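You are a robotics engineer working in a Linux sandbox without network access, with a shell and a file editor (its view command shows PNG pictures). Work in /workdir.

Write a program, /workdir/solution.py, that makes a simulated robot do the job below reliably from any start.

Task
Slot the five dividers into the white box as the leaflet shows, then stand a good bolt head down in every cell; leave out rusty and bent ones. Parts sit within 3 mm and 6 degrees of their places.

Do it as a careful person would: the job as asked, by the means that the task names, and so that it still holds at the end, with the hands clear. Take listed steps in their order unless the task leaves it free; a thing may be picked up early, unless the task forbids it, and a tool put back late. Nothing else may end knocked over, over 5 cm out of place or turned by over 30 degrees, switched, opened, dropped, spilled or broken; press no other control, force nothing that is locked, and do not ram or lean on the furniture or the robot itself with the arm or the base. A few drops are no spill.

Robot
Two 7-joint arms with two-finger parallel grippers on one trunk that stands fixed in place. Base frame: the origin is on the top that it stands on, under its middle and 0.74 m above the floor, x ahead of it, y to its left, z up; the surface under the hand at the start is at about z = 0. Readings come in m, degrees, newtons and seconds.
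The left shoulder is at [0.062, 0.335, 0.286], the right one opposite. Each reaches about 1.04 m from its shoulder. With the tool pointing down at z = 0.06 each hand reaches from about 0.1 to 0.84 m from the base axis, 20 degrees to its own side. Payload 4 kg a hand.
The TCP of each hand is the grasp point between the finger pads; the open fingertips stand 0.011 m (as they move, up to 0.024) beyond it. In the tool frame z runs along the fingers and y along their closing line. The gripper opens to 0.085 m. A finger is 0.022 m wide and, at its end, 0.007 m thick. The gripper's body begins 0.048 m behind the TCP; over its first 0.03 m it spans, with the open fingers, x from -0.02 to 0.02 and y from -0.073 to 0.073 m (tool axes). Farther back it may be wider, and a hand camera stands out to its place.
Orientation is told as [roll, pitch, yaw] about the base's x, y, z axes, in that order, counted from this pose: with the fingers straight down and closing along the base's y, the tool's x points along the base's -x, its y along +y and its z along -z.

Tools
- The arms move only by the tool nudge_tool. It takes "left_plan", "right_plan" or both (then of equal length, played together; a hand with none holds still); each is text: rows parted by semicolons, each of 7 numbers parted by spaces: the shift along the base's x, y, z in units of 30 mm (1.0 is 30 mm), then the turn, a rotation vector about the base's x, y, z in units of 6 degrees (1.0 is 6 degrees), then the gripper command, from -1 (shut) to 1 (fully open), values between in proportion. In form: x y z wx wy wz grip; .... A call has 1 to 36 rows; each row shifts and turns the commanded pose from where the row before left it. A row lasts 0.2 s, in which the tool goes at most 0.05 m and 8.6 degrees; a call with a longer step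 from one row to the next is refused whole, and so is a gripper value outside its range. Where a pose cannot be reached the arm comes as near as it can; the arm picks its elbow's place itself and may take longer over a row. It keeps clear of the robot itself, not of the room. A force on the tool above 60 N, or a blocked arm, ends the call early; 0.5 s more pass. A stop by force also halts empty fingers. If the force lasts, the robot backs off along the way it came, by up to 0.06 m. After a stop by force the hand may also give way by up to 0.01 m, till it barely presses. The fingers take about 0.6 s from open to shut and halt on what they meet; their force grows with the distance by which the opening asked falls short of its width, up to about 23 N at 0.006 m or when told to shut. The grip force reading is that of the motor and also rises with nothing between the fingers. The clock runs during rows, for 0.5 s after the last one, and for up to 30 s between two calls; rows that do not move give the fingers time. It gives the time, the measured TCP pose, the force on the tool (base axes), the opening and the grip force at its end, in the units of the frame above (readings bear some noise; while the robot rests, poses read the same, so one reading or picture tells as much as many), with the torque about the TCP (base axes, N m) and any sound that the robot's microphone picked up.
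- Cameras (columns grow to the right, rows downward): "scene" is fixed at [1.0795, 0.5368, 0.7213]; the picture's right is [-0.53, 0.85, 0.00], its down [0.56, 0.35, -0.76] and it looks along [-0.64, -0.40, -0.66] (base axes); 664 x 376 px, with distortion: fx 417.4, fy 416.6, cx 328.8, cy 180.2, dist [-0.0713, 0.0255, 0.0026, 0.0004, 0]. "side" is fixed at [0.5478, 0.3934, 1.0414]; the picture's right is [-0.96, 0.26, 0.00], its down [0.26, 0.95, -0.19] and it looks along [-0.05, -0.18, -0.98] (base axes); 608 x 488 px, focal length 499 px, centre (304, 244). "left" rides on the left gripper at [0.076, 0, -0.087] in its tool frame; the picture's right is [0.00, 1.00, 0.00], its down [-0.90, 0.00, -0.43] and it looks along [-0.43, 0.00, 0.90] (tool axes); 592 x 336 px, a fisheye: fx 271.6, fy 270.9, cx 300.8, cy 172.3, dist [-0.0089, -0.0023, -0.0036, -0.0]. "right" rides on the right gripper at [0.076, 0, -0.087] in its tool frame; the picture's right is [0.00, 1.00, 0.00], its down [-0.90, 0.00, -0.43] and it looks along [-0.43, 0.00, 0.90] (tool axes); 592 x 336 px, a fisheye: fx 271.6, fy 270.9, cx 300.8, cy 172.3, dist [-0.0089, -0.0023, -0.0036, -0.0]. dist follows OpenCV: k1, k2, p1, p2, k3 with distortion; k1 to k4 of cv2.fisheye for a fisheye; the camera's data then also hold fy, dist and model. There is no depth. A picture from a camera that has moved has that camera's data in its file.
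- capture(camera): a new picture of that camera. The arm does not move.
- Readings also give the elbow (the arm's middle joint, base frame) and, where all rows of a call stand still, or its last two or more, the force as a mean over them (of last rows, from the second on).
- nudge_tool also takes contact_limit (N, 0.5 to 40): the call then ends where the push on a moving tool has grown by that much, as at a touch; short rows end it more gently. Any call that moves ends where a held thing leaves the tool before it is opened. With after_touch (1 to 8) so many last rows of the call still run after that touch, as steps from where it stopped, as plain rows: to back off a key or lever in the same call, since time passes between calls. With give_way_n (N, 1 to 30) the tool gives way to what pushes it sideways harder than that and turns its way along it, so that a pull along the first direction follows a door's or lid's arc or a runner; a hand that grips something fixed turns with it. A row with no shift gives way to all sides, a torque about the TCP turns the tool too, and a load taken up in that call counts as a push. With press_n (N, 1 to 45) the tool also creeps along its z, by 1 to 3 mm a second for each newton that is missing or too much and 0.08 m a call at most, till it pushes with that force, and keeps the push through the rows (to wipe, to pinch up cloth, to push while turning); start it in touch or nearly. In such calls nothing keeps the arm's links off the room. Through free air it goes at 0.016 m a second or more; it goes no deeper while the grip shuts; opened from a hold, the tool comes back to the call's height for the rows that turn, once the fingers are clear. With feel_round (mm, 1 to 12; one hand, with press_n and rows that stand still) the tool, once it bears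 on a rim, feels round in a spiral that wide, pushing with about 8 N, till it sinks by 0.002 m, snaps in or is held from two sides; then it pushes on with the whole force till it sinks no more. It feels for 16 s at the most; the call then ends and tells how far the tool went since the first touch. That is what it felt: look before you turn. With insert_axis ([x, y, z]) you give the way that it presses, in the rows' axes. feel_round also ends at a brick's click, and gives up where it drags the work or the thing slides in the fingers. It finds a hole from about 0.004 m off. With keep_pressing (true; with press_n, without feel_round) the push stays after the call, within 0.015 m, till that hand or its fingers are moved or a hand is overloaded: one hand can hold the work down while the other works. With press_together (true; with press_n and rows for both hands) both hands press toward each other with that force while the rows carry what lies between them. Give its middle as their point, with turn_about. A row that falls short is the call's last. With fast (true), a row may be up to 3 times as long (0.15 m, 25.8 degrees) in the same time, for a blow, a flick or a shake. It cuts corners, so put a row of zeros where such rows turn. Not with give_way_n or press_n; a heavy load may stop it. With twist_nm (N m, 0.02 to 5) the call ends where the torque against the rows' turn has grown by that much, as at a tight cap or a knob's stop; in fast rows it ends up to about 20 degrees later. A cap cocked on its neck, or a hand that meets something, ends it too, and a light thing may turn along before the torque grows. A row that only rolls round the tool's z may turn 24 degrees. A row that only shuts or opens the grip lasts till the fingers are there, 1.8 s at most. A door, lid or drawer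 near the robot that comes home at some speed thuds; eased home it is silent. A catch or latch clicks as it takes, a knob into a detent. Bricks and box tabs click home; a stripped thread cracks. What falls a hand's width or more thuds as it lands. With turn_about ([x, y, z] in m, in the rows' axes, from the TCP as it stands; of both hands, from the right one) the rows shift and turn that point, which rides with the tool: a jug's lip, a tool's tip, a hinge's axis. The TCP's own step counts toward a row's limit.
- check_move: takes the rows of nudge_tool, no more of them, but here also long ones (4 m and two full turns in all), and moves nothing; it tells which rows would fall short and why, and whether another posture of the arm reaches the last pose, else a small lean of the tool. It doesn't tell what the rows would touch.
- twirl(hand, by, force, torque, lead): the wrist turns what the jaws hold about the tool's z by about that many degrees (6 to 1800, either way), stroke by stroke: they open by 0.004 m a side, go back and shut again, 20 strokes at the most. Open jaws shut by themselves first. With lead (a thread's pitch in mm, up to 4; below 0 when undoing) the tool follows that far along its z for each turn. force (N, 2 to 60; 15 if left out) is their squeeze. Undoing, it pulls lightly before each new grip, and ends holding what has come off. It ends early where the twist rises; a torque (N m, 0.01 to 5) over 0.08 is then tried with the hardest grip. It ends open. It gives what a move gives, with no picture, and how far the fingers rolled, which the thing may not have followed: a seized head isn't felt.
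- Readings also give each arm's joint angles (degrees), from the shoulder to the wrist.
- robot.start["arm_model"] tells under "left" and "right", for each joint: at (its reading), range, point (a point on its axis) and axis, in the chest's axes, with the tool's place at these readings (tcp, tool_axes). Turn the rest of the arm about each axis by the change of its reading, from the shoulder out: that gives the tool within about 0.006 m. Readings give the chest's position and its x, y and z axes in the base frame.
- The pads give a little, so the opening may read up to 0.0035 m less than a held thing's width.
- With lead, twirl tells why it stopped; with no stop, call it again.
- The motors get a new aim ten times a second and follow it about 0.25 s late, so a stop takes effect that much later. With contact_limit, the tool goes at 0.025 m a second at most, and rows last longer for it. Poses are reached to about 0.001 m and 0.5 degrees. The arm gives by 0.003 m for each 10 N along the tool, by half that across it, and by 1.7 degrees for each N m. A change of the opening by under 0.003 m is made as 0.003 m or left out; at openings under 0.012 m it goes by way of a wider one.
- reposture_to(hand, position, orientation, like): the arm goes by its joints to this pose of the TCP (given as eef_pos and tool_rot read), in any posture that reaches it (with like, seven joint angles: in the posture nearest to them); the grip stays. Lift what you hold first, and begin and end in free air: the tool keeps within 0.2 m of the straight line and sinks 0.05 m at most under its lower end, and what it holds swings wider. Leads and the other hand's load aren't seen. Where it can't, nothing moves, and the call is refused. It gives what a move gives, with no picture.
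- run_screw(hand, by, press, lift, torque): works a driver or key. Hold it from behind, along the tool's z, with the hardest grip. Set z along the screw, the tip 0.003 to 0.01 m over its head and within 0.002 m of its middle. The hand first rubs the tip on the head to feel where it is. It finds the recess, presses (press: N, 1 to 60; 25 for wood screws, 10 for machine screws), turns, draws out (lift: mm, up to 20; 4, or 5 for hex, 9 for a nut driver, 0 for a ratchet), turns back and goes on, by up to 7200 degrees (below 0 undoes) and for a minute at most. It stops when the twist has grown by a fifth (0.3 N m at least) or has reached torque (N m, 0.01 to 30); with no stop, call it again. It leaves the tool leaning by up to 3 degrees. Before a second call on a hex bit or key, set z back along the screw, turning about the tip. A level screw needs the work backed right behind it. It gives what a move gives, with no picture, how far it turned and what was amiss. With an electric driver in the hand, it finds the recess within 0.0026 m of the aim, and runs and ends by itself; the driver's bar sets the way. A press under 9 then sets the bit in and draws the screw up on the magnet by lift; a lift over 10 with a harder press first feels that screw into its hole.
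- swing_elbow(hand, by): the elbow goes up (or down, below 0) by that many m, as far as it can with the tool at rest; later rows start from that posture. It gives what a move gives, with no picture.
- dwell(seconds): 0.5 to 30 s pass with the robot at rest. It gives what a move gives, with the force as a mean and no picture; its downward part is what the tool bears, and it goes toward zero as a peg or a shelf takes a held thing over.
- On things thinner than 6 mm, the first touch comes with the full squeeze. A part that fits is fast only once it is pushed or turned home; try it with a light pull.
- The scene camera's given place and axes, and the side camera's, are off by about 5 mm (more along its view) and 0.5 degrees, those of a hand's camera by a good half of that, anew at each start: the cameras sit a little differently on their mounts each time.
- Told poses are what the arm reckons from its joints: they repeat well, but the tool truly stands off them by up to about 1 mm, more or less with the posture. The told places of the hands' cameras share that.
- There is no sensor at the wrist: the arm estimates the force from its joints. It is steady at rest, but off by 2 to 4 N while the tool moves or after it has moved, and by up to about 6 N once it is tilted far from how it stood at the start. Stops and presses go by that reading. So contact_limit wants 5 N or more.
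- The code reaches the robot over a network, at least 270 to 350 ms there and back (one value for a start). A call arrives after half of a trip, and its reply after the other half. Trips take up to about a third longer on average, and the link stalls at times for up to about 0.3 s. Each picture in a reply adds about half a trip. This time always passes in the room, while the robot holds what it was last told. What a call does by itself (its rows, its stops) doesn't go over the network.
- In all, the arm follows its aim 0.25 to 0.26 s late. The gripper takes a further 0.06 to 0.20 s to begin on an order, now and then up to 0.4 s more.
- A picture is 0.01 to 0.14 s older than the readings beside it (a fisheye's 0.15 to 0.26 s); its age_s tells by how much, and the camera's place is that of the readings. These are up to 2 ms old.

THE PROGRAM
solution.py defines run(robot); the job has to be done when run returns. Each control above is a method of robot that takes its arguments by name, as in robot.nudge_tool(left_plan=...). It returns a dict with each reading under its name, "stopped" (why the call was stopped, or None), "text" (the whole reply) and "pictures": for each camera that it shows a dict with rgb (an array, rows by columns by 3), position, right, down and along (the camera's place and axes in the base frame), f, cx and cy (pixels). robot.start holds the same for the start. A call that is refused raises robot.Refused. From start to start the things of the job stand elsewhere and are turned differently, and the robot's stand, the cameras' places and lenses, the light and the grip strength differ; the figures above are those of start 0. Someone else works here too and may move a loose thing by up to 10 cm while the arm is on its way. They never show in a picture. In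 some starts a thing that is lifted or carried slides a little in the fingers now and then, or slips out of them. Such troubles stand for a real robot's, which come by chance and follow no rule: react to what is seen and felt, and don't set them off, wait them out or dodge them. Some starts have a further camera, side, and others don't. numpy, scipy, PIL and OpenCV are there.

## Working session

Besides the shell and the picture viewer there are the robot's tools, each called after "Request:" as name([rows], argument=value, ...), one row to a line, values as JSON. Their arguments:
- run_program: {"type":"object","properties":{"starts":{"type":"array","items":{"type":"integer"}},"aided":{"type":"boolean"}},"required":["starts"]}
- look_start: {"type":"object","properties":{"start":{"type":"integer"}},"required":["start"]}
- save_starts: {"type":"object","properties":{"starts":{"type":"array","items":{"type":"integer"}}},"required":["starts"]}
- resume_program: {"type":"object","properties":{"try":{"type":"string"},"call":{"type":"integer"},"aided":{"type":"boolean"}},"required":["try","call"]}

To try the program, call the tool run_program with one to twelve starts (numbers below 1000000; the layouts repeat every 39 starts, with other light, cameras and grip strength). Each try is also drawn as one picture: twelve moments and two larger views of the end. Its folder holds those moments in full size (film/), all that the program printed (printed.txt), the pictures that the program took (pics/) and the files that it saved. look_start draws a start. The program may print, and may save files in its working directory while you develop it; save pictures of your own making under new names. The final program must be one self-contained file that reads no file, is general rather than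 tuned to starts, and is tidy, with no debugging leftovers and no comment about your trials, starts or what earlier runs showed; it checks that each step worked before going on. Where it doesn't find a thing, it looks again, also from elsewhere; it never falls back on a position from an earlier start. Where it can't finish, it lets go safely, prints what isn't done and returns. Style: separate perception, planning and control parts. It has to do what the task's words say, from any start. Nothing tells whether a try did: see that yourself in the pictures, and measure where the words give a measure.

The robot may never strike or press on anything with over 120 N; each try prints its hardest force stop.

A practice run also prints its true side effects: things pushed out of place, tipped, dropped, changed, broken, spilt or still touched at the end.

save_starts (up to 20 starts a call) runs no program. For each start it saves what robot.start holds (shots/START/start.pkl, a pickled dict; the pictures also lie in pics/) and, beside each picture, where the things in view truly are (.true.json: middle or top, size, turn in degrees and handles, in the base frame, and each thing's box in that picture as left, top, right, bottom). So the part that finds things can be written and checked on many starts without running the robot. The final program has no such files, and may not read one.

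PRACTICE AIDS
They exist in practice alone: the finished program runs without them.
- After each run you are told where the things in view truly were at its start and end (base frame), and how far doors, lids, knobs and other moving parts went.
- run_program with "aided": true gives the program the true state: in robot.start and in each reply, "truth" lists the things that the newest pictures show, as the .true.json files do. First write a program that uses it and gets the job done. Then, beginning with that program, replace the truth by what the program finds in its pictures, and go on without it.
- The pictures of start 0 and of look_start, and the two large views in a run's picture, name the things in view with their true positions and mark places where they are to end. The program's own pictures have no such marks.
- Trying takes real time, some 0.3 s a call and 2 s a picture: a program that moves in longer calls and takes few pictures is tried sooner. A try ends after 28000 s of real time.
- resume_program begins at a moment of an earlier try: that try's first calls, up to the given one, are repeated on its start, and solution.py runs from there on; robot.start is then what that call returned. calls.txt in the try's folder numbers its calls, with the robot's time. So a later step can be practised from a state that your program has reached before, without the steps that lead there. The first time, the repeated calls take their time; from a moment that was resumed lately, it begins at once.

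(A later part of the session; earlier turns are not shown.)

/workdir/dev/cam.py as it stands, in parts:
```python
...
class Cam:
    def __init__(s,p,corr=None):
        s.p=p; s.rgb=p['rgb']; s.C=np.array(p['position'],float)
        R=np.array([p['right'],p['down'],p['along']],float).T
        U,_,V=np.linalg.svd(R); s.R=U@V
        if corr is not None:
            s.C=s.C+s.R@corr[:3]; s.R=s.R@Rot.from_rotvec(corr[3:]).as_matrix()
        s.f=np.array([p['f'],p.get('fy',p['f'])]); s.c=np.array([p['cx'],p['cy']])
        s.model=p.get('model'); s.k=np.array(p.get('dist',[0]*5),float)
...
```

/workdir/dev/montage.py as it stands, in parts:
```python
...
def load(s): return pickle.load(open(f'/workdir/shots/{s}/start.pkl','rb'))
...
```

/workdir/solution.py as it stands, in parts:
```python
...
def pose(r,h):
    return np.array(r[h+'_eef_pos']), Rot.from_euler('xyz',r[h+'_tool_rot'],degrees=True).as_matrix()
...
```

View /workdir/view/a.png

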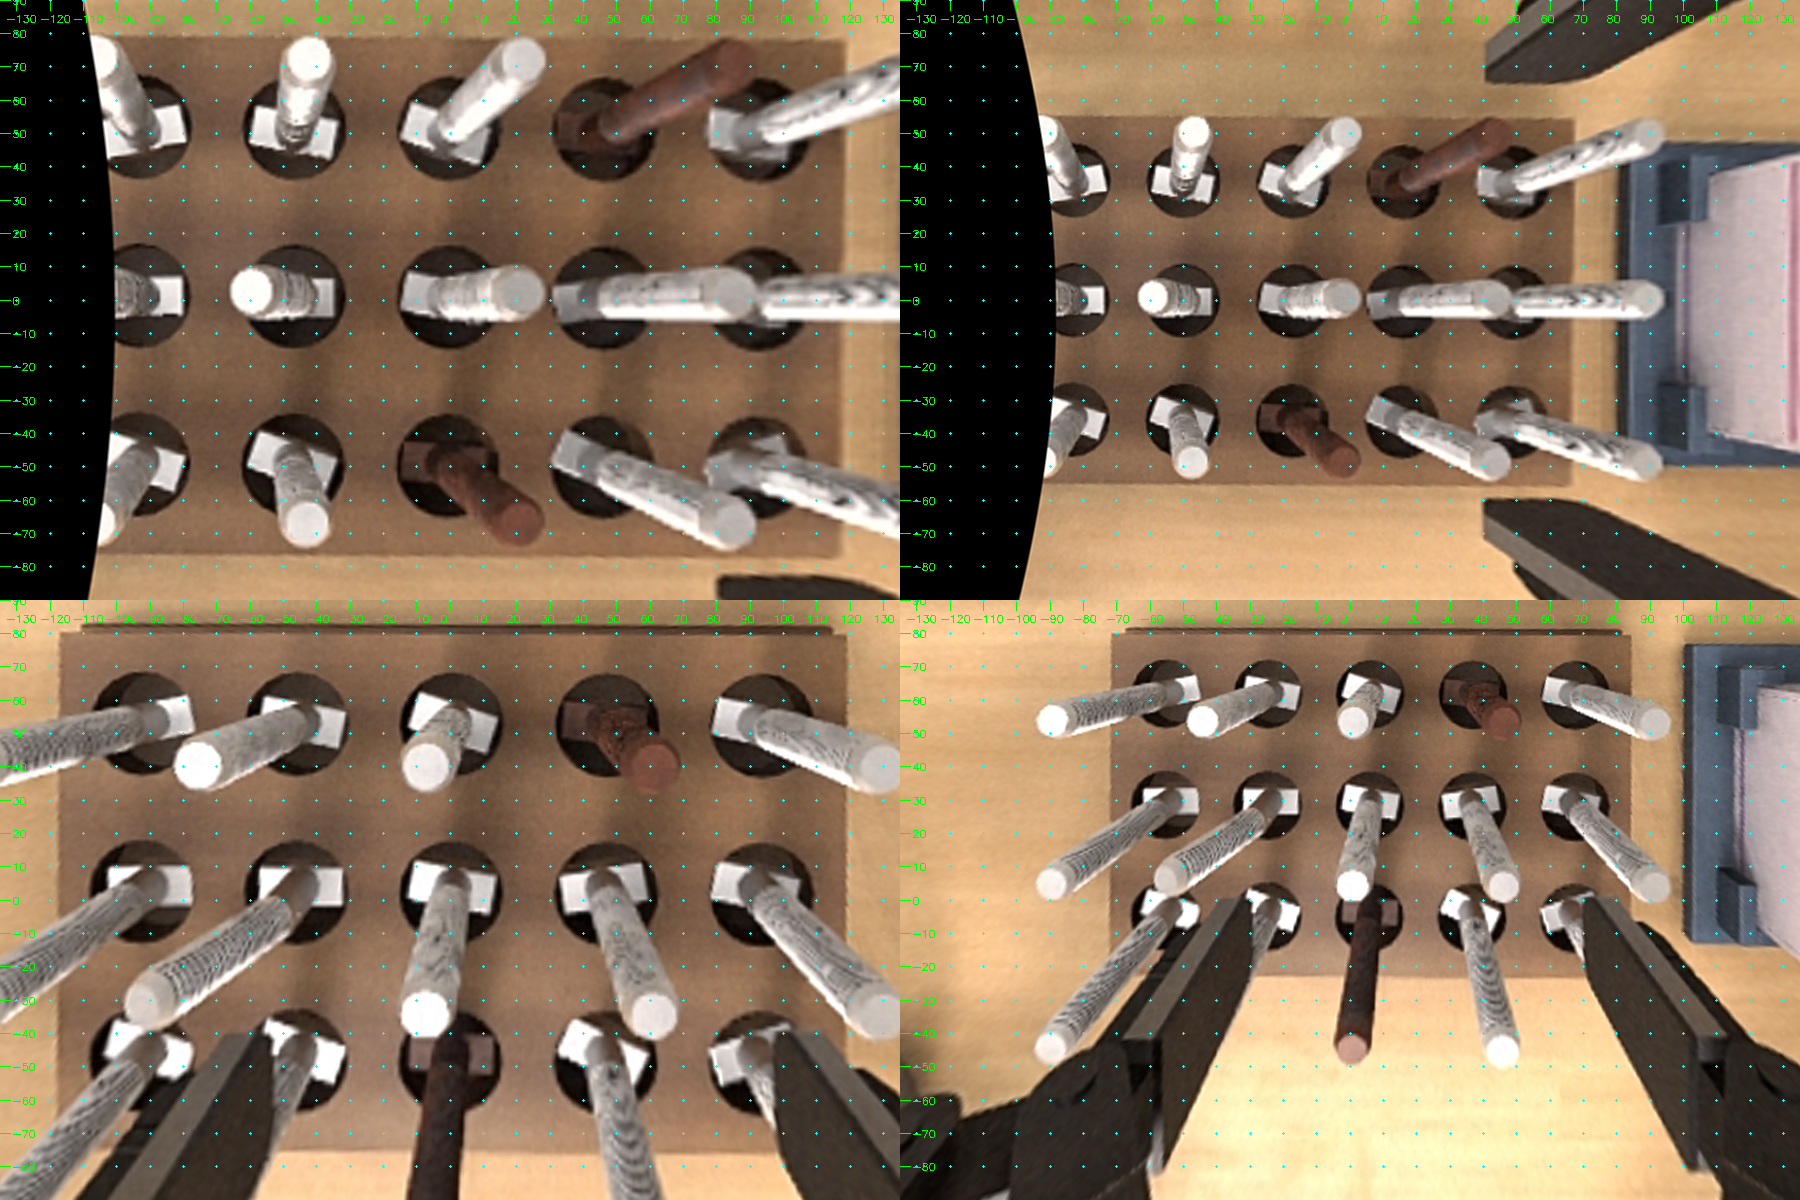

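```bash
mkdir -p /workdir/src; cd /workdir/src; cat > p0_head.py <<'EOF'
"""Slot five dividers into a box, then stand a good bolt head down in each of its twelve cells.

Lengths are in metres and angles in radians. The file has four parts: the parts' shapes,
perception, planning and control.
"""
from dataclasses import dataclass, field, replace

import cv2
import numpy as np
from scipy.ndimage import gaussian_filter1d, map_coordinates, maximum_filter
from scipy.optimize import least_squares
from scipy.spatial.transform import Rotation

deg = np.radians
UP = np.array([0.0, 0.0, 1.0])

# ======================================================================================
# Shapes of the parts and of the hand
# ======================================================================================

RIM_Z = 0.063
RIM_INNER = (0.0675, 0.051)
RIM_OUTER = (0.0705, 0.054)
FLOOR_Z = 0.013
CELL_PITCH = 0.033

PLATE_Z = 0.012
RACK_HALF = (0.078, 0.092)
RACK_PITCH = 0.036
TRAY_HALF = (0.117, 0.077)
TRAY_Z = 0.019
POCKET_RADIUS = 0.015
POCKETS = [(0.046 * i, 0.050 * j) for i in range(-2, 3) for j in range(-1, 2)]

DIVIDER_LENGTH = {"long": 0.134, "short": 0.101}
DIVIDER_HEIGHT = 0.048
DIVIDER_THICKNESS = 0.003

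BOLT_LENGTH = 0.068
SHANK_RADIUS = 0.006
HEAD_HALF = (0.013, 0.006)
HEAD_HEIGHT = 0.008

FULL_OPENING = 0.085
FINGER_REACH = 0.024
CAMERA_AT = np.array([0.076, 0.0, -0.087])
TOOL_DOWN = np.diag([-1.0, 1.0, -1.0])


def turn(yaw):
    c, s = np.cos(yaw), np.sin(yaw)
    return np.array([[c, -s, 0.0], [s, c, 0.0], [0.0, 0.0, 1.0]])


def wrap(angle, period=2 * np.pi):
    return (angle + period / 2) % period - period / 2


def placed(pose, points):
    """Points given in the frame of a flat pose (x, y, yaw), in the base frame."""
    return np.asarray(points, float) @ turn(pose[2]).T + [pose[0], pose[1], 0.0]


def local(pose, points):
    return (np.asarray(points, float) - [pose[0], pose[1], 0.0]) @ turn(pose[2])


def corners(x, y, z):
    return np.array([[a, b, c] for a in x for b in y for c in z], float)


EOF
cat > p1_view.py <<'EOF'
# ======================================================================================
# Perception: pictures
# ======================================================================================

class View:
    """One picture and its camera. `mount` is the camera's error in its own axes (shift, turn);
    `hand` is the TCP's position and axes and the opening, for a camera that rides on a hand."""

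    def __init__(self, picture, mount=None, hand=None):
        self.rgb = picture["rgb"].astype(np.float32)
        self.focal = np.array([picture["f"], picture.get("fy", picture["f"])])
        self.centre = np.array([picture["cx"], picture["cy"]])
        self.fisheye = picture.get("model") == "fisheye"
        self.dist = np.array(picture.get("dist", np.zeros(5)), float)
        self.told_position = np.array(picture["position"], float)
        u, _, vt = np.linalg.svd(np.array([picture[k] for k in ("right", "down", "along")], float).T)
        self.told_axes = u @ vt
        self.hand = hand
        self.remount(np.zeros(6) if mount is None else mount)
        self.channels = {
            "blue": self.rgb[..., 2],
            "warm": self.rgb[..., :2].mean(2),
            "log blue": 100 * np.log(self.rgb[..., 2] + 20),
            "log warm": 100 * np.log(self.rgb[..., :2].mean(2) + 20),
        }
        self.clear = self._clear_pixels()

    def remount(self, mount):
        self.position = self.told_position + self.told_axes @ mount[:3]
        self.axes = self.told_axes @ Rotation.from_rotvec(mount[3:]).as_matrix()

    def project(self, points):
        q = (np.asarray(points, float) - self.position) @ self.axes
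        x, y, z, k = q[..., 0], q[..., 1], q[..., 2], self.dist
        if self.fisheye:
            r = np.hypot(x, y) + 1e-12
            t = np.minimum(np.arctan2(r, z), 1.5)
            gain = t * np.polyval([k[3], k[2], k[1], k[0], 1.0], t * t) / r
            u, v = x * gain, y * gain
        else:
            x, y = (np.clip(a / np.maximum(z, 1e-6), -1.5, 1.5) for a in (x, y))
            r2 = x * x + y * y
            gain = np.polyval([k[4], k[1], k[0], 1.0], r2)
            u = x * gain + 2 * k[2] * x * y + k[3] * (r2 + 2 * x * x)
            v = y * gain + 2 * k[3] * x * y + k[2] * (r2 + 2 * y * y)
        return np.stack([u, v], -1) * self.focal + self.centre

    def silhouette(self, bodies, margin=0):
        """Mask of the pixels that convex bodies, each given by its corners, cover."""
        mask = np.zeros(self.rgb.shape[:2], np.uint8)
        for body in bodies:
            hull = cv2.convexHull(np.round(self.project(body) * 16).astype(np.int32))
            cv2.fillConvexPoly(mask, hull, 1, shift=4)
        if margin:
            mask = cv2.dilate(mask, cv2.getStructuringElement(cv2.MORPH_ELLIPSE, (2 * margin + 1,) * 2))
        return mask > 0

    def _clear_pixels(self):
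        """Pixels that show the room: neither the black round a fisheye's disc nor the own fingers."""
        rows, cols = self.rgb.shape[:2]
        clear = np.zeros((rows, cols), bool)
        clear[2:-2, 2:-2] = True
        if self.fisheye:
            v, u = np.mgrid[:rows, :cols]
            clear &= np.hypot(u - self.centre[0], v - self.centre[1]) < 0.48 * cols
        if self.hand is not None:
            position, axes, opening = self.hand
            clear &= ~self.silhouette([position + body @ axes.T for body in hand_bodies(opening)], 3)
        return clear

    def sample(self, image, pixels):
        return map_coordinates(image, [pixels[..., 1], pixels[..., 0]], order=1, cval=0.0, output=float)

    def sees(self, points, clear=None):
        clear = self.clear if clear is None else clear
        return self.sample(clear.astype(np.float32), self.project(points)) > 0.99

    def colours(self, points):
        pixels = self.project(points)
        return np.stack([self.sample(self.rgb[..., c], pixels) for c in range(3)], -1)

    def from_above(self, image, grid, z):
        """The image as it would look from straight above if all of it lay at height z."""
        pixels = self.project(np.dstack([grid, np.full(grid.shape[:2], z)])).astype(np.float32)
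        return cv2.remap(image.astype(np.float32), pixels[..., 0], pixels[..., 1], cv2.INTER_LINEAR)


def fingertip_reach(opening):
    """How far the fingertips stand beyond the TCP; they swing back as they open."""
    link = 0.0571
    return FINGER_REACH - link + np.sqrt(link ** 2 - (opening / 2 - 0.005) ** 2)


def hand_bodies(opening):
    """Convex pieces that cover the fingers and the palm, in the tool frame."""
    tip, gap = fingertip_reach(opening), opening / 2
    bodies = [corners((-0.02, 0.03), (-0.04, 0.04), (-0.07, -0.052))]
    for side in (-1, 1):
        end = corners((-0.011, 0.011), (side * gap, side * (gap + 0.008)), (tip,))
        root = corners((-0.011, 0.011), (side * gap, side * (gap + 0.016)), (tip - 0.038, tip - 0.02))
        knuckle = corners((-0.019, 0.019), (side * (gap + 0.002), side * (gap + 0.033)), (tip - 0.038,))
        palm = corners((-0.019, 0.019), (side * 0.004, side * 0.075), (-0.07,))
        bodies += [np.vstack([end, root]), np.vstack([knuckle, palm])]
    return bodies


# ======================================================================================
# Perception: finding outlines
# ======================================================================================

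@dataclass
class Edges:
    """Points on a thing's edges: along which way each edge runs, and to which side it is brighter."""
    points: np.ndarray
    along: np.ndarray
    bright: np.ndarray
    channel: str

    def at(self, pose):
        return self.moved(turn(pose[2]), [pose[0], pose[1], 0.0])

    def moved(self, axes, origin):
        return Edges(self.points @ axes.T + origin, self.along @ axes.T, self.bright @ axes.T, self.channel)

    def only(self, keep):
        return Edges(self.points[keep], self.along[keep], self.bright[keep], self.channel)

    def __add__(self, other):
        return Edges(np.vstack([self.points, other.points]), np.vstack([self.along, other.along]),
                     np.vstack([self.bright, other.bright]), self.channel)


def line(start, end, bright, channel, step):
    start, end = np.array(start, float), np.array(end, float)
    length = np.linalg.norm(end - start)
    count = max(1, round(length / step))
    share = (np.arange(count)[:, None] + 0.5) / count
    ones = np.ones((count, 1))
    return Edges(start + share * (end - start), ones * (end - start) / length, ones * bright, channel)


def rectangle(half, z, outward, channel, step, inset=0.0):
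    """`outward` is 1 if the outside is the brighter side, -1 if the inside is."""
    (a, b), (ai, bi) = half, (half[0] - inset, half[1] - inset)
    sides = [line((-ai, s * b, z), (ai, s * b, z), (0, s * outward, 0), channel, step) for s in (-1, 1)]
    sides += [line((s * a, -bi, z), (s * a, bi, z), (s * outward, 0, 0), channel, step) for s in (-1, 1)]
    return sum(sides[1:], sides[0])


def circle(x, y, z, radius, outward, channel, count):
    angle = 2 * np.pi * np.arange(count) / count
    radial = np.stack([np.cos(angle), np.sin(angle), 0 * angle], 1)
    return Edges([x, y, z] + radius * radial, np.cross(UP, radial), outward * radial, channel)


def ground_grid(centre, half, step):
    xs, ys = (c + np.arange(-round(h / step), round(h / step) + 1) * step for c, h in zip(centre, half))
    return np.dstack(np.meshgrid(xs, ys))


DIRECTIONS = 24


def edge_maps(view, grid, z, channel):
    """For each of DIRECTIONS ways, how clearly the plane at height z grows brighter that way (0..1)."""
    image = view.from_above(cv2.GaussianBlur(view.channels[channel], (0, 0), 0.6), grid, z)
    seen = cv2.erode(view.from_above(view.clear, grid, z), np.ones((3, 3))) > 0.99
    gx, gy = (cv2.Sobel(image, cv2.CV_32F, dx, 1 - dx) / 4 for dx in (1, 0))
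    size = np.hypot(gx, gy) + 1e-3
    weight = seen * size ** 2 / (size ** 2 + 18 ** 2)
    maps = []
    for angle in 2 * np.pi * np.arange(DIRECTIONS) / DIRECTIONS:
        cosine = np.maximum((gx * np.cos(angle) + gy * np.sin(angle)) / size, 0)
        maps.append((weight * cosine ** 8).astype(np.float32))
    return maps


def match_outline(view, outline, centre, half, step, yaws):
    """How well a list of level Edges fits at each yaw and at each place of a grid (0..1)."""
    pad = int(max(np.linalg.norm(e.points[:, :2], axis=1).max() for e in outline) / step) + 2
    grid = ground_grid(centre, np.add(half, pad * step), step)
    rows, cols = grid.shape[0] - 2 * pad, grid.shape[1] - 2 * pad
    score = np.zeros((len(yaws), rows, cols), np.float32)
    for edges in outline:
        maps = edge_maps(view, grid, edges.points[0, 2], edges.channel)
        for layer, yaw in zip(score, yaws):
            turned = edges.at((0, 0, yaw))
            ways = np.arctan2(turned.bright[:, 1], turned.bright[:, 0]) * DIRECTIONS / (2 * np.pi)
            total = np.zeros_like(layer)
            for (i, j), way in zip(np.round(turned.points[:, :2] / step).astype(int) + pad, ways):
                total += maps[round(way) % DIRECTIONS][j:j + rows, i:i + cols]
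            layer += total / (len(ways) * len(outline))
    return score, grid[pad:-pad, pad:-pad]


def rough_outline(name):
    """A coarse outline of the box, the rack or the tray; all three look the same after half a turn."""
    if name == "box":
        return [rectangle(np.subtract(RIM_INNER, 0.001), RIM_Z, 1, "log blue", 0.014, 0.004),
                rectangle(np.add(RIM_OUTER, 0.001), RIM_Z, -1, "log blue", 0.014, 0.004)]
    if name == "rack":
        top, reach = PLATE_Z + DIVIDER_HEIGHT, DIVIDER_LENGTH["short"] / 2
        sides = [line((-reach, y + s * 0.0025, top), (reach, y + s * 0.0025, top), (0, -s, 0), "log warm", 0.025)
                 for y in RACK_PITCH * np.arange(-2, 3) for s in (-1, 1)]
        return [rectangle(RACK_HALF, PLATE_Z / 2, 1, "log warm", 0.016), sum(sides[1:], sides[0])]
    tips = [circle(x, y, PLATE_Z + BOLT_LENGTH, SHANK_RADIUS, -1, "log blue", 4) for x, y in POCKETS]
    return [rectangle(TRAY_HALF, TRAY_Z / 2, 1, "log warm", 0.016), sum(tips[1:], tips[0])]


def find_roughly(name, views, centre, half, step, taken=()):
    """The best place (x, y, yaw) for a thing, away from the `taken` places, and how well it fits there."""
    yaws = deg(np.arange(0, 180, 3))
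    slack = 2 * round(0.007 / step) + 1
    votes, best = 0.0, 0.0
    for view in views:
        score, grid = match_outline(view, rough_outline(name), centre, half, step, yaws)
        loose = maximum_filter(score, (3, slack, slack), mode=("wrap", "nearest", "nearest"))
        votes = votes + loose ** 2 + 0.3 * score ** 2
        best = np.maximum(best, loose)
    for other in taken:
        votes[:, np.linalg.norm(grid - other[:2], axis=2) < 0.13] = 0
    k, j, i = np.unravel_index(votes.argmax(), votes.shape)
    return np.array([*grid[j, i], yaws[k]]), float(best[k, j, i])


EOF
cat > ../dev/build.sh <<'EOF'
#!/bin/bash
cd /workdir/src; cat p[0-9]*.py > ../dev/sol.py
EOF
chmod +x ../dev/build.sh; ../dev/build.sh; cd ../dev; cat > truth.py <<'EOF'
import json,glob,pickle,numpy as np
from scipy.spatial.transform import Rotation
def truth(s):
    th={}
    for f in glob.glob(f'/workdir/shots/{s}/pics/*.true.json'):
        for t in json.load(open(f))['things']: th[(t['name'],tuple(t['centre']))]=t
    dv=[t for t in th.values() if 'divider' in t['name']]; bo=[t for t in th.values() if 'bolt' in t['name']]
    return dv,bo
def startviews(S,s):
    d=pickle.load(open(f'/workdir/shots/{s}/start.pkl','rb')); out={}
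    for c,p in d['pictures'].items():
        hand=None
        if c in('left','right'):
            hand=(np.array(d[c+'_eef_pos']),Rotation.from_euler('xyz',d[c+'_tool_rot'],degrees=True).as_matrix()@S.TOOL_DOWN,d[c+'_grip_width'])
        out[c]=S.View(p,hand=hand)
    return out
EOF
cat > t5.py <<'EOF'
import sol as S, numpy as np, time, sys
from truth import *
for s in map(int,sys.argv[1:]):
    V=startviews(S,s); dv,bo=truth(s)
    vs=[V[k] for k in('scene','left','right')]
    t=time.time(); f={}; out=''
    for n in('tray','box','rack'):
        p,q=S.find_roughly(n,vs,(0.5,0),(0.4,0.45),0.003,list(f.values())); f[n]=p
        out+=f' {n} {p[0]:.3f} {p[1]:.3f} {np.degrees(p[2]):.0f} q{q:.2f}'
    r=np.mean([t['centre'] for t in dv],0); b=np.mean([t['centre'] for t in bo],0)
    print(s,out,'| rackerr %.0f trayerr %.0f mid %.0f'%(1e3*np.linalg.norm(r[:2]-f['rack'][:2]),1e3*np.linalg.norm(b[:2]-f['tray'][:2]),1e3*np.linalg.norm(f['box'][:2]-f['tray'][:2])),'%.1fs'%(time.time()-t),flush=True)
EOF
(python3 t5.py $(seq 0 19) > /tmp/o1 & python3 t5.py $(seq 20 38) > /tmp/o2; wait; cat /tmp/o1 /tmp/o2)
```

```text
0  tray 0.491 0.171 0 q0.32 box 0.443 -0.150 9 q0.30 rack 0.755 0.177 0 q0.49 | rackerr 6 trayerr 203 mid 325 3.0s
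1  tray 0.509 0.267 90 q0.36 box 0.515 0.030 90 q0.74 rack 0.515 -0.189 102 q0.46 | rackerr 8 trayerr 16 mid 237 2.7s
2  tray 0.275 0.162 0 q0.41 box 0.521 0.165 0 q0.65 rack 0.734 0.156 0 q0.49 | rackerr 12 trayerr 18 mid 246 2.7s
3  tray 0.284 0.168 0 q0.32 box 0.524 0.168 0 q0.68 rack 0.728 0.168 9 q0.46 | rackerr 5 trayerr 8 mid 240 2.8s
4  tray 0.287 0.171 0 q0.41 box 0.524 0.171 3 q0.65 rack 0.755 0.171 177 q0.50 | rackerr 1 trayerr 4 mid 237 2.7s
5  tray 0.503 0.171 0 q0.34 box 0.386 0.231 0 q0.32 rack 0.725 0.171 0 q0.51 | rackerr 4 trayerr 215 mid 131 2.7s
6  tray 0.284 0.162 177 q0.36 box 0.527 0.162 0 q0.70 rack 0.755 0.138 3 q0.52 | rackerr 14 trayerr 13 mid 243 2.8s
7  tray 0.524 0.264 87 q0.36 box 0.518 0.024 90 q0.72 rack 0.524 -0.195 72 q0.52 | rackerr 3 trayerr 2 mid 240 2.8s
8  tray 0.488 0.168 0 q0.28 box 0.344 0.204 0 q0.27 rack 0.743 0.147 3 q0.42 | rackerr 14 trayerr 200 mid 148 2.7s
9  tray 0.281 0.165 0 q0.35 box 0.527 0.168 0 q0.75 rack 0.725 0.168 0 q0.53 | rackerr 5 trayerr 12 mid 246 2.8s
10  tray 0.626 0.174 45 q0.37 box 0.455 0.003 45 q0.79 rack 0.302 -0.141 48 q0.36 | rackerr 6 trayerr 6 mid 242 2.8s
11  tray 0.407 0.051 132 q0.34 box 0.533 -0.057 138 q0.33 rack 0.317 0.147 42 q0.25 | rackerr 356 trayerr 213 mid 166 2.8s
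12  tray 0.284 0.162 0 q0.36 box 0.527 0.162 0 q0.69 rack 0.722 0.141 9 q0.43 | rackerr 13 trayerr 13 mid 243 2.8s
13  tray 0.281 0.174 0 q0.27 box 0.518 0.174 0 q0.75 rack 0.719 0.168 177 q0.42 | rackerr 7 trayerr 7 mid 237 2.8s
14  tray 0.521 0.270 90 q0.35 box 0.521 0.024 90 q0.72 rack 0.521 -0.168 90 q0.44 | rackerr 1 trayerr 9 mid 246 2.9s
15  tray 0.278 0.165 0 q0.34 box 0.518 0.165 0 q0.67 rack 0.722 0.144 0 q0.53 | rackerr 9 trayerr 14 mid 240 2.9s
16  tray 0.521 0.267 87 q0.39 box 0.521 0.024 87 q0.72 rack 0.500 -0.189 102 q0.47 | rackerr 8 trayerr 6 mid 243 2.8s
17  tray 0.281 0.168 0 q0.37 box 0.524 0.168 0 q0.67 rack 0.743 0.168 6 q0.46 | rackerr 1 trayerr 10 mid 243 2.8s
18  tray 0.551 0.177 0 q0.30 box 0.389 0.177 0 q0.35 rack 0.740 0.177 0 q0.40 | rackerr 14 trayerr 263 mid 162 2.7s
19  tray 0.467 0.096 90 q0.39 box 0.494 -0.138 93 q0.34 rack 0.467 0.288 0 q0.28 | rackerr 441 trayerr 216 mid 236 2.8s
20  tray 0.338 0.177 177 q0.22 box 0.527 0.174 3 q0.58 rack 0.752 0.186 6 q0.40 | rackerr 15 trayerr 50 mid 189 3.0s
21  tray 0.470 0.321 90 q0.36 box 0.470 0.072 93 q0.73 rack 0.446 -0.129 81 q0.45 | rackerr 5 trayerr 10 mid 249 2.8s
22  tray 0.464 0.318 90 q0.36 box 0.467 0.072 90 q0.74 rack 0.455 -0.141 105 q0.46 | rackerr 11 trayerr 12 mid 246 2.7s
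23  tray 0.497 0.171 0 q0.31 box 0.407 -0.174 15 q0.31 rack 0.725 0.180 6 q0.40 | rackerr 2 trayerr 209 mid 357 2.7s
24  tray 0.518 0.222 90 q0.35 box 0.524 -0.024 90 q0.78 rack 0.497 -0.222 81 q0.45 | rackerr 7 trayerr 12 mid 246 2.8s
25  tray 0.518 0.270 90 q0.36 box 0.518 0.027 90 q0.69 rack 0.512 -0.186 102 q0.46 | rackerr 4 trayerr 11 mid 243 2.8s
26  tray 0.281 0.171 177 q0.33 box 0.521 0.174 0 q0.70 rack 0.731 0.180 18 q0.47 | rackerr 7 trayerr 8 mid 240 2.7s
27  tray 0.281 0.165 3 q0.39 box 0.524 0.171 0 q0.65 rack 0.749 0.180 174 q0.44 | rackerr 8 trayerr 7 mid 243 2.7s
28  tray 0.404 0.051 132 q0.35 box 0.572 -0.108 129 q0.36 rack 0.266 0.183 45 q0.28 | rackerr 436 trayerr 211 mid 231 2.7s
29  tray 0.494 0.168 0 q0.33 box 0.494 -0.102 3 q0.27 rack 0.743 0.171 0 q0.56 | rackerr 3 trayerr 206 mid 270 2.7s
30  tray 0.515 0.318 90 q0.37 box 0.518 0.075 90 q0.70 rack 0.515 -0.129 99 q0.41 | rackerr 8 trayerr 11 mid 243 2.8s
31  tray 0.290 0.168 0 q0.35 box 0.527 0.171 0 q0.68 rack 0.737 0.159 162 q0.40 | rackerr 1 trayerr 7 mid 237 2.8s
32  tray 0.278 0.168 0 q0.26 box 0.527 0.168 177 q0.52 rack 0.758 0.177 0 q0.47 | rackerr 18 trayerr 12 mid 249 2.8s
33  tray 0.494 0.171 0 q0.40 box 0.476 -0.168 18 q0.33 rack 0.731 0.150 12 q0.48 | rackerr 8 trayerr 206 mid 339 2.8s
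34  tray 0.284 0.171 177 q0.36 box 0.527 0.174 0 q0.65 rack 0.767 0.153 0 q0.49 | rackerr 13 trayerr 6 mid 243 2.9s
35  tray 0.278 0.168 0 q0.35 box 0.527 0.168 177 q0.62 rack 0.749 0.159 15 q0.33 | rackerr 9 trayerr 12 mid 249 2.8s
36  tray 0.515 0.171 0 q0.36 box 0.494 -0.069 168 q0.27 rack 0.761 0.177 0 q0.53 | rackerr 16 trayerr 227 mid 241 2.8s
37  tray 0.521 0.261 90 q0.40 box 0.521 0.021 90 q0.73 rack 0.527 -0.210 90 q0.52 | rackerr 2 trayerr 4 mid 240 2.8s
38  tray 0.281 0.174 0 q0.35 box 0.524 0.171 0 q0.69 rack 0.743 0.168 0 q0.44 | rackerr 9 trayerr 7 mid 243 2.8s
```

```bash
cd /workdir/src; python3 - <<'EOF'
s=open('p1_view.py').read()
s=s.replace("maps.append((weight * cosine ** 8).astype(np.float32))","maps.append(cv2.dilate((weight * cosine ** 8).astype(np.float32), np.ones((2, 2))))")
s=s.replace("maps.append(cv2.dilate((weight * cosine ** 8).astype(np.float32), np.ones((2, 2))))","maps.append(cv2.dilate((weight * cosine ** 8).astype(np.float32), CROSS))")
s=s.replace("DIRECTIONS = 24\n","DIRECTIONS = 24\nCROSS = cv2.getStructuringElement(cv2.MORPH_CROSS, (3, 3))\n")
s=s.replace("axis=2) < 0.13] = 0","axis=2) < 0.145] = 0")
open('p1_view.py','w').write(s)
EOF
cd ../dev; ./build.sh; sed -i "s/for n in('tray','box','rack')/for n in('box','rack','tray')/" t5.py; (python3 t5.py $(seq 0 19) > /tmp/o1 & python3 t5.py $(seq 20 38) > /tmp/o2; wait; cat /tmp/o1 /tmp/o2)
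```

```text
0  box 0.521 0.171 0 q0.84 rack 0.752 0.177 0 q0.65 tray 0.275 0.174 0 q0.47 | rackerr 8 trayerr 13 mid 246 2.9s
1  box 0.512 0.024 93 q0.88 rack 0.509 -0.192 102 q0.61 tray 0.512 0.270 90 q0.55 | rackerr 11 trayerr 15 mid 246 2.8s
2  box 0.521 0.168 0 q0.89 rack 0.365 0.168 90 q0.45 tray 0.218 0.162 0 q0.39 | rackerr 377 trayerr 71 mid 303 2.8s
3  box 0.524 0.165 0 q0.85 rack 0.725 0.168 6 q0.62 tray 0.281 0.165 0 q0.52 | rackerr 4 trayerr 12 mid 243 2.8s
4  box 0.524 0.171 0 q0.82 rack 0.758 0.171 177 q0.68 tray 0.287 0.174 0 q0.57 | rackerr 4 trayerr 1 mid 237 2.8s
5  box 0.524 0.171 0 q0.85 rack 0.722 0.171 0 q0.64 tray 0.284 0.174 0 q0.54 | rackerr 3 trayerr 4 mid 240 2.9s
6  box 0.527 0.162 3 q0.87 rack 0.755 0.138 3 q0.65 tray 0.281 0.162 177 q0.53 | rackerr 14 trayerr 15 mid 246 2.9s
7  box 0.521 0.030 93 q0.86 rack 0.524 -0.195 72 q0.70 tray 0.518 0.267 90 q0.57 | rackerr 3 trayerr 8 mid 237 2.9s
8  box 0.515 0.162 177 q0.81 rack 0.365 0.165 87 q0.40 tray 0.218 0.162 0 q0.32 | rackerr 387 trayerr 71 mid 297 2.8s
9  box 0.524 0.165 0 q0.86 rack 0.725 0.168 0 q0.64 tray 0.281 0.165 0 q0.57 | rackerr 5 trayerr 12 mid 243 2.9s
10  box 0.452 0.003 45 q0.90 rack 0.302 -0.141 45 q0.46 tray 0.626 0.174 45 q0.53 | rackerr 6 trayerr 6 mid 244 2.9s
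11  box 0.425 0.030 135 q0.90 rack 0.575 -0.111 141 q0.61 tray 0.257 0.207 132 q0.41 | rackerr 9 trayerr 5 mid 244 2.8s
12  box 0.524 0.165 0 q0.88 rack 0.728 0.141 9 q0.64 tray 0.281 0.162 0 q0.55 | rackerr 9 trayerr 15 mid 243 2.8s
13  box 0.515 0.174 0 q0.88 rack 0.719 0.171 177 q0.61 tray 0.281 0.171 0 q0.36 | rackerr 7 trayerr 8 mid 234 2.9s
14  box 0.521 0.024 90 q0.89 rack 0.521 -0.165 90 q0.59 tray 0.521 0.267 90 q0.53 | rackerr 2 trayerr 6 mid 243 3.0s
15  box 0.518 0.165 0 q0.86 rack 0.719 0.147 0 q0.65 tray 0.275 0.165 0 q0.48 | rackerr 9 trayerr 16 mid 243 2.9s
16  box 0.521 0.027 90 q0.86 rack 0.500 -0.192 99 q0.62 tray 0.521 0.267 90 q0.61 | rackerr 5 trayerr 6 mid 240 2.8s
17  box 0.521 0.168 0 q0.84 rack 0.740 0.168 6 q0.66 tray 0.281 0.168 0 q0.63 | rackerr 3 trayerr 10 mid 240 2.9s
18  box 0.527 0.171 0 q0.86 rack 0.371 0.168 90 q0.43 tray 0.224 0.174 177 q0.39 | rackerr 377 trayerr 64 mid 303 2.8s
19  box 0.473 0.072 90 q0.92 rack 0.476 -0.159 90 q0.69 tray 0.473 0.318 90 q0.55 | rackerr 6 trayerr 7 mid 246 2.8s
20  box 0.524 0.174 3 q0.75 rack 0.365 0.171 87 q0.42 tray 0.212 0.180 0 q0.26 | rackerr 379 trayerr 77 mid 312 2.9s
21  box 0.467 0.072 90 q0.90 rack 0.446 -0.132 81 q0.63 tray 0.467 0.318 90 q0.57 | rackerr 2 trayerr 10 mid 246 2.9s
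22  box 0.461 0.075 87 q0.89 rack 0.455 -0.138 102 q0.59 tray 0.464 0.315 90 q0.58 | rackerr 10 trayerr 11 mid 240 2.8s
23  box 0.521 0.168 0 q0.87 rack 0.722 0.180 6 q0.61 tray 0.281 0.171 0 q0.47 | rackerr 5 trayerr 8 mid 240 2.8s
24  box 0.527 -0.027 90 q0.90 rack 0.503 -0.228 81 q0.62 tray 0.521 0.219 90 q0.56 | rackerr 4 trayerr 8 mid 246 2.8s
25  box 0.518 0.027 90 q0.88 rack 0.512 -0.186 102 q0.63 tray 0.515 0.270 90 q0.50 | rackerr 4 trayerr 13 mid 243 2.8s
26  box 0.521 0.171 0 q0.84 rack 0.731 0.180 15 q0.65 tray 0.278 0.174 0 q0.54 | rackerr 7 trayerr 10 mid 243 2.8s
27  box 0.521 0.171 0 q0.84 rack 0.755 0.180 174 q0.67 tray 0.278 0.168 0 q0.59 | rackerr 5 trayerr 9 mid 243 2.8s
28  box 0.419 0.027 135 q0.87 rack 0.569 -0.132 126 q0.60 tray 0.245 0.201 135 q0.54 | rackerr 3 trayerr 12 mid 246 2.9s
29  box 0.521 0.165 0 q0.85 rack 0.740 0.171 0 q0.70 tray 0.278 0.168 0 q0.49 | rackerr 6 trayerr 12 mid 243 2.8s
30  box 0.515 0.072 90 q0.85 rack 0.515 -0.138 99 q0.62 tray 0.512 0.318 90 q0.51 | rackerr 6 trayerr 14 mid 246 2.8s
31  box 0.530 0.168 0 q0.89 rack 0.740 0.159 165 q0.62 tray 0.290 0.168 0 q0.51 | rackerr 4 trayerr 7 mid 240 2.8s
32  box 0.527 0.168 177 q0.79 rack 0.755 0.177 0 q0.65 tray 0.290 0.168 177 q0.53 | rackerr 15 trayerr 7 mid 237 2.8s
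33  box 0.521 0.168 0 q0.87 rack 0.731 0.150 12 q0.66 tray 0.278 0.171 0 q0.61 | rackerr 8 trayerr 11 mid 243 3.0s
34  box 0.527 0.174 0 q0.81 rack 0.761 0.150 3 q0.66 tray 0.287 0.177 0 q0.59 | rackerr 7 trayerr 3 mid 240 3.0s
35  box 0.527 0.165 177 q0.86 rack 0.371 0.171 90 q0.45 tray 0.224 0.168 177 q0.38 | rackerr 378 trayerr 65 mid 303 2.8s
36  box 0.530 0.171 3 q0.89 rack 0.752 0.177 0 q0.68 tray 0.287 0.171 0 q0.53 | rackerr 7 trayerr 4 mid 243 2.8s
37  box 0.521 0.021 90 q0.86 rack 0.527 -0.213 90 q0.67 tray 0.521 0.267 90 q0.57 | rackerr 4 trayerr 6 mid 246 2.9s
38  box 0.524 0.171 0 q0.84 rack 0.746 0.168 0 q0.64 tray 0.281 0.174 0 q0.61 | rackerr 6 trayerr 7 mid 243 2.8s
```

```bash
cd /workdir/src; python3 - <<'EOF'
s=open('p1_view.py').read()
s=s.replace("votes = votes + loose ** 2 + 0.3 * score ** 2","votes = votes + loose ** 4 + 0.3 * score ** 4")
open('p1_view.py','w').write(s)
EOF
cat > p2_fit.py <<'EOF'
# ======================================================================================
# Perception: fitting shapes to a fraction of a pixel
# ======================================================================================

LEAST_STEP = {"blue": 10.0, "warm": 6.0, "log blue": 7.0, "log warm": 5.0}


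def trace_edges(view, edges, usable, reach, clear=None):
    """Look across each expected edge point for the real edge, up to `reach` pixels away.
    Gives the pixels found, the directions looked in, and which points were in sight and found."""
    pixels = view.project(edges.points)
    along = view.project(edges.points + 1e-3 * edges.along) - pixels
    along /= np.linalg.norm(along, axis=1, keepdims=True) + 1e-12
    across = along[:, ::-1] * [-1, 1]
    brighter = view.project(edges.points + 1e-3 * edges.bright) - pixels
    across *= np.sign((brighter * across).sum(1, keepdims=True))
    steps = np.arange(-reach - 1.5, reach + 1.51, 0.25)
    lines = pixels[:, None] + steps[None, :, None] * across[:, None]
    image = view.channels[edges.channel]
    profile = np.mean([view.sample(image, lines + k * along[:, None]) for k in (-1, 0, 1)], 0)
    slope = 4 * gaussian_filter1d(profile, 2.0, axis=1, order=1, mode="nearest")
    open_air = view.sample((view.clear if clear is None else clear).astype(np.float32), lines) > 0.99
    peak = (slope[:, 1:-1] >= slope[:, :-2]) & (slope[:, 1:-1] > slope[:, 2:]) & open_air[:, 1:-1]
    merit = peak * slope[:, 1:-1] * (np.abs(steps[1:-1]) <= reach) / (1 + (steps[1:-1] / reach) ** 2)
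    rows, best = np.arange(len(pixels)), merit.argmax(1) + 1
    low, top, high = (slope[rows, best + k] for k in (-1, 0, 1))
    offset = steps[best] + 0.125 * np.clip((high - low) / (2 * top - low - high + 1e-9), -1, 1)
    in_sight = usable & open_air[:, np.abs(steps) <= 1.5].all(1)
    found = in_sight & (merit.max(1) > 0) & (top > LEAST_STEP[edges.channel])
    return pixels + offset[:, None] * across, across, in_sight, found


@dataclass
class Fit:
    values: np.ndarray
    shares: np.ndarray
    counts: np.ndarray

    @property
    def share(self):
        """The share of the edge points in sight that lie on real edges."""
        return float(self.shares @ self.counts / max(self.counts.sum(), 1))


def fit_shape(views, shape, guess, spread, reaches, clears=None):
    """Adjust the values of `shape(values, view)`, a list of (Edges, usable), to the pictures.
    `spread` is how far each value may be off its guess; `reaches` narrow the search, in pixels."""
    guess, spread = np.array(guess, float), np.array(spread, float)
    clears = clears or [None] * len(views)
    values = guess.copy()

    def trace(reach):
        return [[trace_edges(view, edges, usable, reach, clear) for edges, usable in shape(values, view)]
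                for view, clear in zip(views, clears)]

    def misses(trial, traces):
        return [[((view.project(edges.points) - pixels) * across).sum(1)
                 for (edges, _), (pixels, across, _, _) in zip(shape(trial, view), traced)]
                for view, traced in zip(views, traces)]

    for reach in reaches:
        traces = trace(reach)
        found = np.concatenate([t[3] for traced in traces for t in traced])

        def flat(trial):
            return np.concatenate([m for per_view in misses(trial, traces) for m in per_view])[found]

        miss = flat(values)
        jacobian = np.stack([(flat(values + 0.01 * step) - miss) / 0.01 for step in np.diag(spread)], 1)
        shift, drift = np.zeros(len(values)), (values - guess) / spread
        for tolerance in np.geomspace(reach, max(0.4, reach / 8), 8):
            weight = 1 / (1 + ((miss + jacobian @ shift) / tolerance) ** 2) ** 2
            shift = -np.linalg.solve(jacobian.T @ (weight[:, None] * jacobian) + np.eye(len(values)),
                                     jacobian.T @ (weight * miss) + drift)
        values = values + shift * spread
    traces = trace(2.0)
    hits = np.sum([[(t[3] & (np.abs(m) < 1.0)).sum() for t, m in zip(traced, per_view)]
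                   for traced, per_view in zip(traces, misses(values, traces))], 0)
    counts = np.sum([[t[2].sum() for t in traced] for traced in traces], 0)
    return Fit(values, hits / np.maximum(counts, 1), counts)


def everywhere(edges):
    return edges, np.ones(len(edges.points), bool)


def facing(view, edges, outward=1):
    """How far the camera stands on the outer side of each edge point."""
    return outward * ((view.position - edges.points) * edges.bright).sum(1)


RIM_EDGES = (rectangle(RIM_INNER, RIM_Z, 1, "blue", 0.004, 0.004),
             rectangle(RIM_OUTER, RIM_Z, -1, "blue", 0.004, 0.004))


def box_shape(values, view):
    """The white rim. Its outer edge counts only where the white wall below it is out of sight."""
    inner, outer = (edges.at(values) for edges in RIM_EDGES)
    return [everywhere(inner), (outer, facing(view, outer, -1) < -0.003)]


def plate_shape(half, height, values, view):
    """A dark plate against the table: its foot on the near sides, its top on the far sides."""
    top, foot = (rectangle(half, z, 1, "log warm", 0.006, 0.004).at(values) for z in (height, 0.0))
    return [(top, facing(view, top) < 0), (foot, facing(view, foot) > 0)]


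def fit_box(views, guess, reaches=(8, 4, 2)):
    return fit_shape(views, box_shape, guess, (0.01, 0.01, 0.1), reaches)


def calibrate_mount(views, box):
    """The hand camera's error on its mount, from pictures of the box's rim taken all round."""
    def shape(values, view):
        view.remount(values[3:])
        return box_shape(values[:3], view)

    spread = [0.02, 0.02, 0.1] + [0.003] * 3 + [0.006] * 3
    fit = fit_shape(views, shape, [*box, 0, 0, 0, 0, 0, 0], spread, (16, 12, 6, 3, 2, 2))
    for view in views:
        view.remount(fit.values[3:])
    return fit


EOF
cat > p5_arm.py <<'EOF'
# ======================================================================================
# Control: one arm
# ======================================================================================

class Trouble(Exception):
    """A step did not work."""


class Arm:
    """Moves one hand through poses (x, y, z, roll, pitch, yaw) and takes its pictures."""

    def __init__(self, robot, name):
        self.robot, self.name = robot, name
        model = robot.start["arm_model"][name]
        self.reach = Reach(np.add(robot.start["chest position"], model["point"][1]))
        self.sense = np.sign(model["axis"][0][2])
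        self.reading = robot.start
        self.aim = self.pose
        self.opening = FULL_OPENING
        self.mount = np.zeros(6)
        self.calibrated = False

    @property
    def pose(self):
        return np.r_[self.reading[self.name + "_eef_pos"], deg(self.reading[self.name + "_tool_rot"])]

    @property
    def width(self):
        return self.reading[self.name + "_grip_width"]

    @property
    def force(self):
        return np.array(self.reading[self.name + "_wrist_force"])

    def view_of(self, picture):
        return View(picture, self.mount, (self.pose[:3], tool_axes(self.pose), self.width))

    def look(self):
        return self.view_of(self.robot.capture(camera=self.name)["pictures"][self.name])

    def _row(self, start, end):
        spin = Rotation.from_matrix(tool_axes(end) @ tool_axes(start).T).as_rotvec(degrees=True)
        numbers = [*(end[:3] - start[:3]) / 0.03, *spin / 6, 2 * self.opening / FULL_OPENING - 1]
        return " ".join(f"{n:.4f}" for n in numbers)

    def _send(self, rows, **options):
        for first in range(0, len(rows), 36):
            plan = {self.name + "_plan": ";".join(rows[first:first + 36])}
            self.reading = self.robot.nudge_tool(**plan, **options)
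            if self.reading["stopped"]:
                break
        return self.reading["stopped"]

    def _rebase(self):
        """Take the measured pose as the one that the next rows start from."""
        pose = self.pose
        pose[3:] = self.aim[3:] + wrap(pose[3:] - self.aim[3:])
        self.aim = pose

    def miss(self, target=None):
        difference = (self.aim if target is None else target) - self.pose
        return np.r_[difference[:3], wrap(difference[3:])]

    def move(self, *targets, step=0.04, rest=1, opening=None, **options):
        """Go through the targets. Gives why the arm stopped early, or None."""
        if opening is not None:
            self.opening = opening
        poses = [self.aim]
        for target in targets:
            poses += glide(poses[-1], np.array(target, float), step)
        poses += [poses[-1]] * rest
        stopped = self._send([self._row(a, b) for a, b in zip(poses, poses[1:])], **options)
        self.aim = poses[-1]
        if stopped:
            nearest = min(poses, key=lambda p: np.linalg.norm(self.miss(p) * [1, 1, 1, 0.1, 0.1, 0.1]))
            self.aim = nearest
            self._rebase()
        elif np.linalg.norm(self.miss()[:3]) > 0.004 or np.abs(self.miss()[3:]).max() > deg(2):
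            self._rebase()
        return stopped

    def settle(self, tolerance=0.0006):
        """Take out what friction leaves between the aim and the measured pose."""
        for _ in range(3):
            miss = self.miss()
            if np.linalg.norm(miss[:2]) < tolerance and np.abs(miss[3:]).max() < deg(0.45):
                return
            self._send([self._row(self.aim - 0.7 * miss, self.aim), self._row(self.aim, self.aim)])

    def grip(self, opening):
        self.opening = opening
        self._send([self._row(self.aim, self.aim)] * 2)

    def unfold(self):
        """Go to the resting pose with the elbow up and the wrist in the middle of its range."""
        self.move(np.r_[self.aim[:2], max(self.aim[2], HIGH_Z), self.aim[3:]])
        rest = self.reach.rest()
        like = [self.sense * np.degrees(self.reach.bearing(rest)), 10, 0, 85, 0, 85, 0]
        self.reading = self.robot.reposture_to(hand=self.name, position=rest[:3].tolist(),
                                               orientation=np.degrees(wrap(rest[3:])).tolist(), like=like)
        self.aim = rest
        self._rebase()


EOF
cat > p4_plan.py <<'EOF'
# ======================================================================================
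# Planning
# ======================================================================================

HIGH_Z = 0.38
WRIST_TO_TCP = 0.31
WRIST_RANGE = (0.262, 0.714)


def tool_axes(pose):
    return Rotation.from_euler("xyz", pose[3:]).as_matrix() @ TOOL_DOWN


def glide(start, end, step):
    """Poses, one a row, that lead from start to end and ease in and out."""
    change = end - start
    rows = max(np.linalg.norm(change[:3]) / step, np.abs(change[3:]).sum() / deg(8))
    weights = np.ones(max(1, int(np.ceil(rows))))
    if rows > 1.5:
        weights = np.r_[0.5, weights[1:], 0.5]
    return [start + share * change for share in np.cumsum(weights) / weights.sum()]


class Reach:
    """Where an arm can hold its hand with the fingers pointing more or less down."""

    def __init__(self, shoulder):
        self.shoulder = shoulder

    def bearing(self, point):
        return np.arctan2(point[1] - self.shoulder[1], point[0] - self.shoulder[0])

    def easy_yaw(self, point, yaw=None, period=np.pi):
        """The yaw with the wrist in the middle of its range, or the one like `yaw` nearest to it."""
        middle = self.bearing(point) - np.pi
        return middle if yaw is None else middle + wrap(yaw - middle, period)

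    def margin(self, pose):
        wrist = pose[:3] - WRIST_TO_TCP * tool_axes(pose)[:, 2]
        distance = np.linalg.norm(wrist - self.shoulder)
        return min(distance - WRIST_RANGE[0], WRIST_RANGE[1] - distance)

    def nearest(self, pose):
        """The pose, shifted toward or away from the shoulder as far as it takes to reach it."""
        outward = np.r_[turn(self.bearing(pose))[:, 0], 0, 0, 0]
        shifts = sorted(np.arange(-0.5, 0.3, 0.005), key=abs)
        return next((pose + s * outward for s in shifts if self.margin(pose + s * outward) >= 0), pose)

    def rest(self):
        point = self.shoulder + [0.32, 0.06 * np.sign(self.shoulder[1]), 0.0]
        return np.array([point[0], point[1], HIGH_Z, 0, 0, self.easy_yaw(point)])

    def viewpoint(self, point, yaw, height, slant=deg(16)):
        """The pose that shows a point from `height` above it, `slant` off the vertical."""
        forward = turn(yaw)[:, 0]
        position = point + (CAMERA_AT[0] - height * np.tan(slant)) * forward + (height + CAMERA_AT[2]) * UP
        return self.nearest(np.r_[position, 0, 0, yaw])


EOF
cat > ../dev/dbg.py <<'EOF'


# ---- development only
import pickle as _pickle, time as _time
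class _Tap:
    def __init__(s, robot):
        s._r = robot; s.start = robot.start; s.log = [('start', {}, robot.start)]
    def __getattr__(s, n):
        f = getattr(s._r, n)
        if not callable(f) or n == 'Refused': return f
        def call(**k):
            out = f(**k); s.log.append((n, k, out)); return out
        return call
_run = run
def run(robot):
    tap = _Tap(robot)
    try:
        _run(tap)
    finally:
        _pickle.dump(tap.log, open('log.pkl', 'wb'))
EOF
cat > ../dev/x_survey.py <<'EOF'
def run(robot):
    arms={n:Arm(robot,n) for n in('left','right')}
    views=[arms[c].view_of(p) if c in arms else View(p) for c,p in robot.start['pictures'].items() if c!='side']
    f={}
    for n in('box','tray','rack'):
        f[n],q=find_roughly(n,views,(0.5,0),(0.4,0.45),0.003,list(f.values()))
    print({k:v.round(3).tolist() for k,v in f.items()})
    for a in arms.values():
        a.unfold(); print(a.name,a.reading[a.name+'_joint angles'],a.reading['clock'],a.reading['stopped'])
    a=min(arms.values(),key=lambda a:max(np.linalg.norm(f[n][:2]-a.reach.shoulder[:2]) for n in('box','rack')))
    def go(a,p):
        s=a.move(p,rest=2); 
        if s or np.abs(a.miss(p)[:3]).max()>0.002: print('go',p.round(3),s,a.miss(p).round(4),a.reading[a.name+'_joint angles'])
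    def calib(a):
        b=np.r_[f['box'][:2],RIM_Z]; vs=[]
        p=a.reach.viewpoint(b,a.reach.easy_yaw(b,f['box'][2]+np.pi/2),HIGH_Z+0.087-RIM_Z); go(a,p); a.look()
        for psi,h in((-110,0.18),(-40,0.25),(40,0.16),(110,0.2)):
            go(a,a.reach.viewpoint(b,a.reach.easy_yaw(b)+deg(psi),h)); vs.append(a.look())
        fit=calibrate_mount(vs,f['box']); a.mount=fit.values[3:]; f['box']=fit.values[:3]
        print(a.name,'cal',fit.values[:3].round(4),(a.mount[:3]*1e3).round(1),np.degrees(a.mount[3:]).round(2),fit.shares.round(2))
        for v in vs: print('   ',((fit_box([v],f['box']).values-f['box'])*[1e3,1e3,57.3]).round(2),end='')
        print()
    calib(a)
    r=np.r_[f['rack'][:2],0.06]
    for dy in(0,np.pi/2):
        go(a,a.reach.viewpoint(r,a.reach.easy_yaw(r,f['rack'][2]+dy),0.19)); a.look()
    b=min(arms.values(),key=lambda a:np.abs(np.linalg.norm(f['tray'][:2]-a.reach.shoulder[:2])-0.47))
    if b is not a:
        p=a.aim.copy(); p[2]=HIGH_Z; a.move(a.reach.nearest(p),a.reach.rest()); a=b; calib(a)
    t=np.r_[f['tray'][:2],0.05]
    for dy in(0,np.pi/2):
        go(a,a.reach.viewpoint(t,a.reach.easy_yaw(t,f['tray'][2]+dy),0.24)); a.look()
    for k in (0,7,14):
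        t=placed(f['tray'],[*POCKETS[k],0.125])
        go(a,a.reach.nearest(np.r_[t,0,0,a.reach.easy_yaw(t,f['tray'][2]+np.pi/2)])); a.look()
EOF
cd ../dev; ./build.sh; cat sol.py x_survey.py dbg.py > ../solution.py
```

```text
(no output)
```

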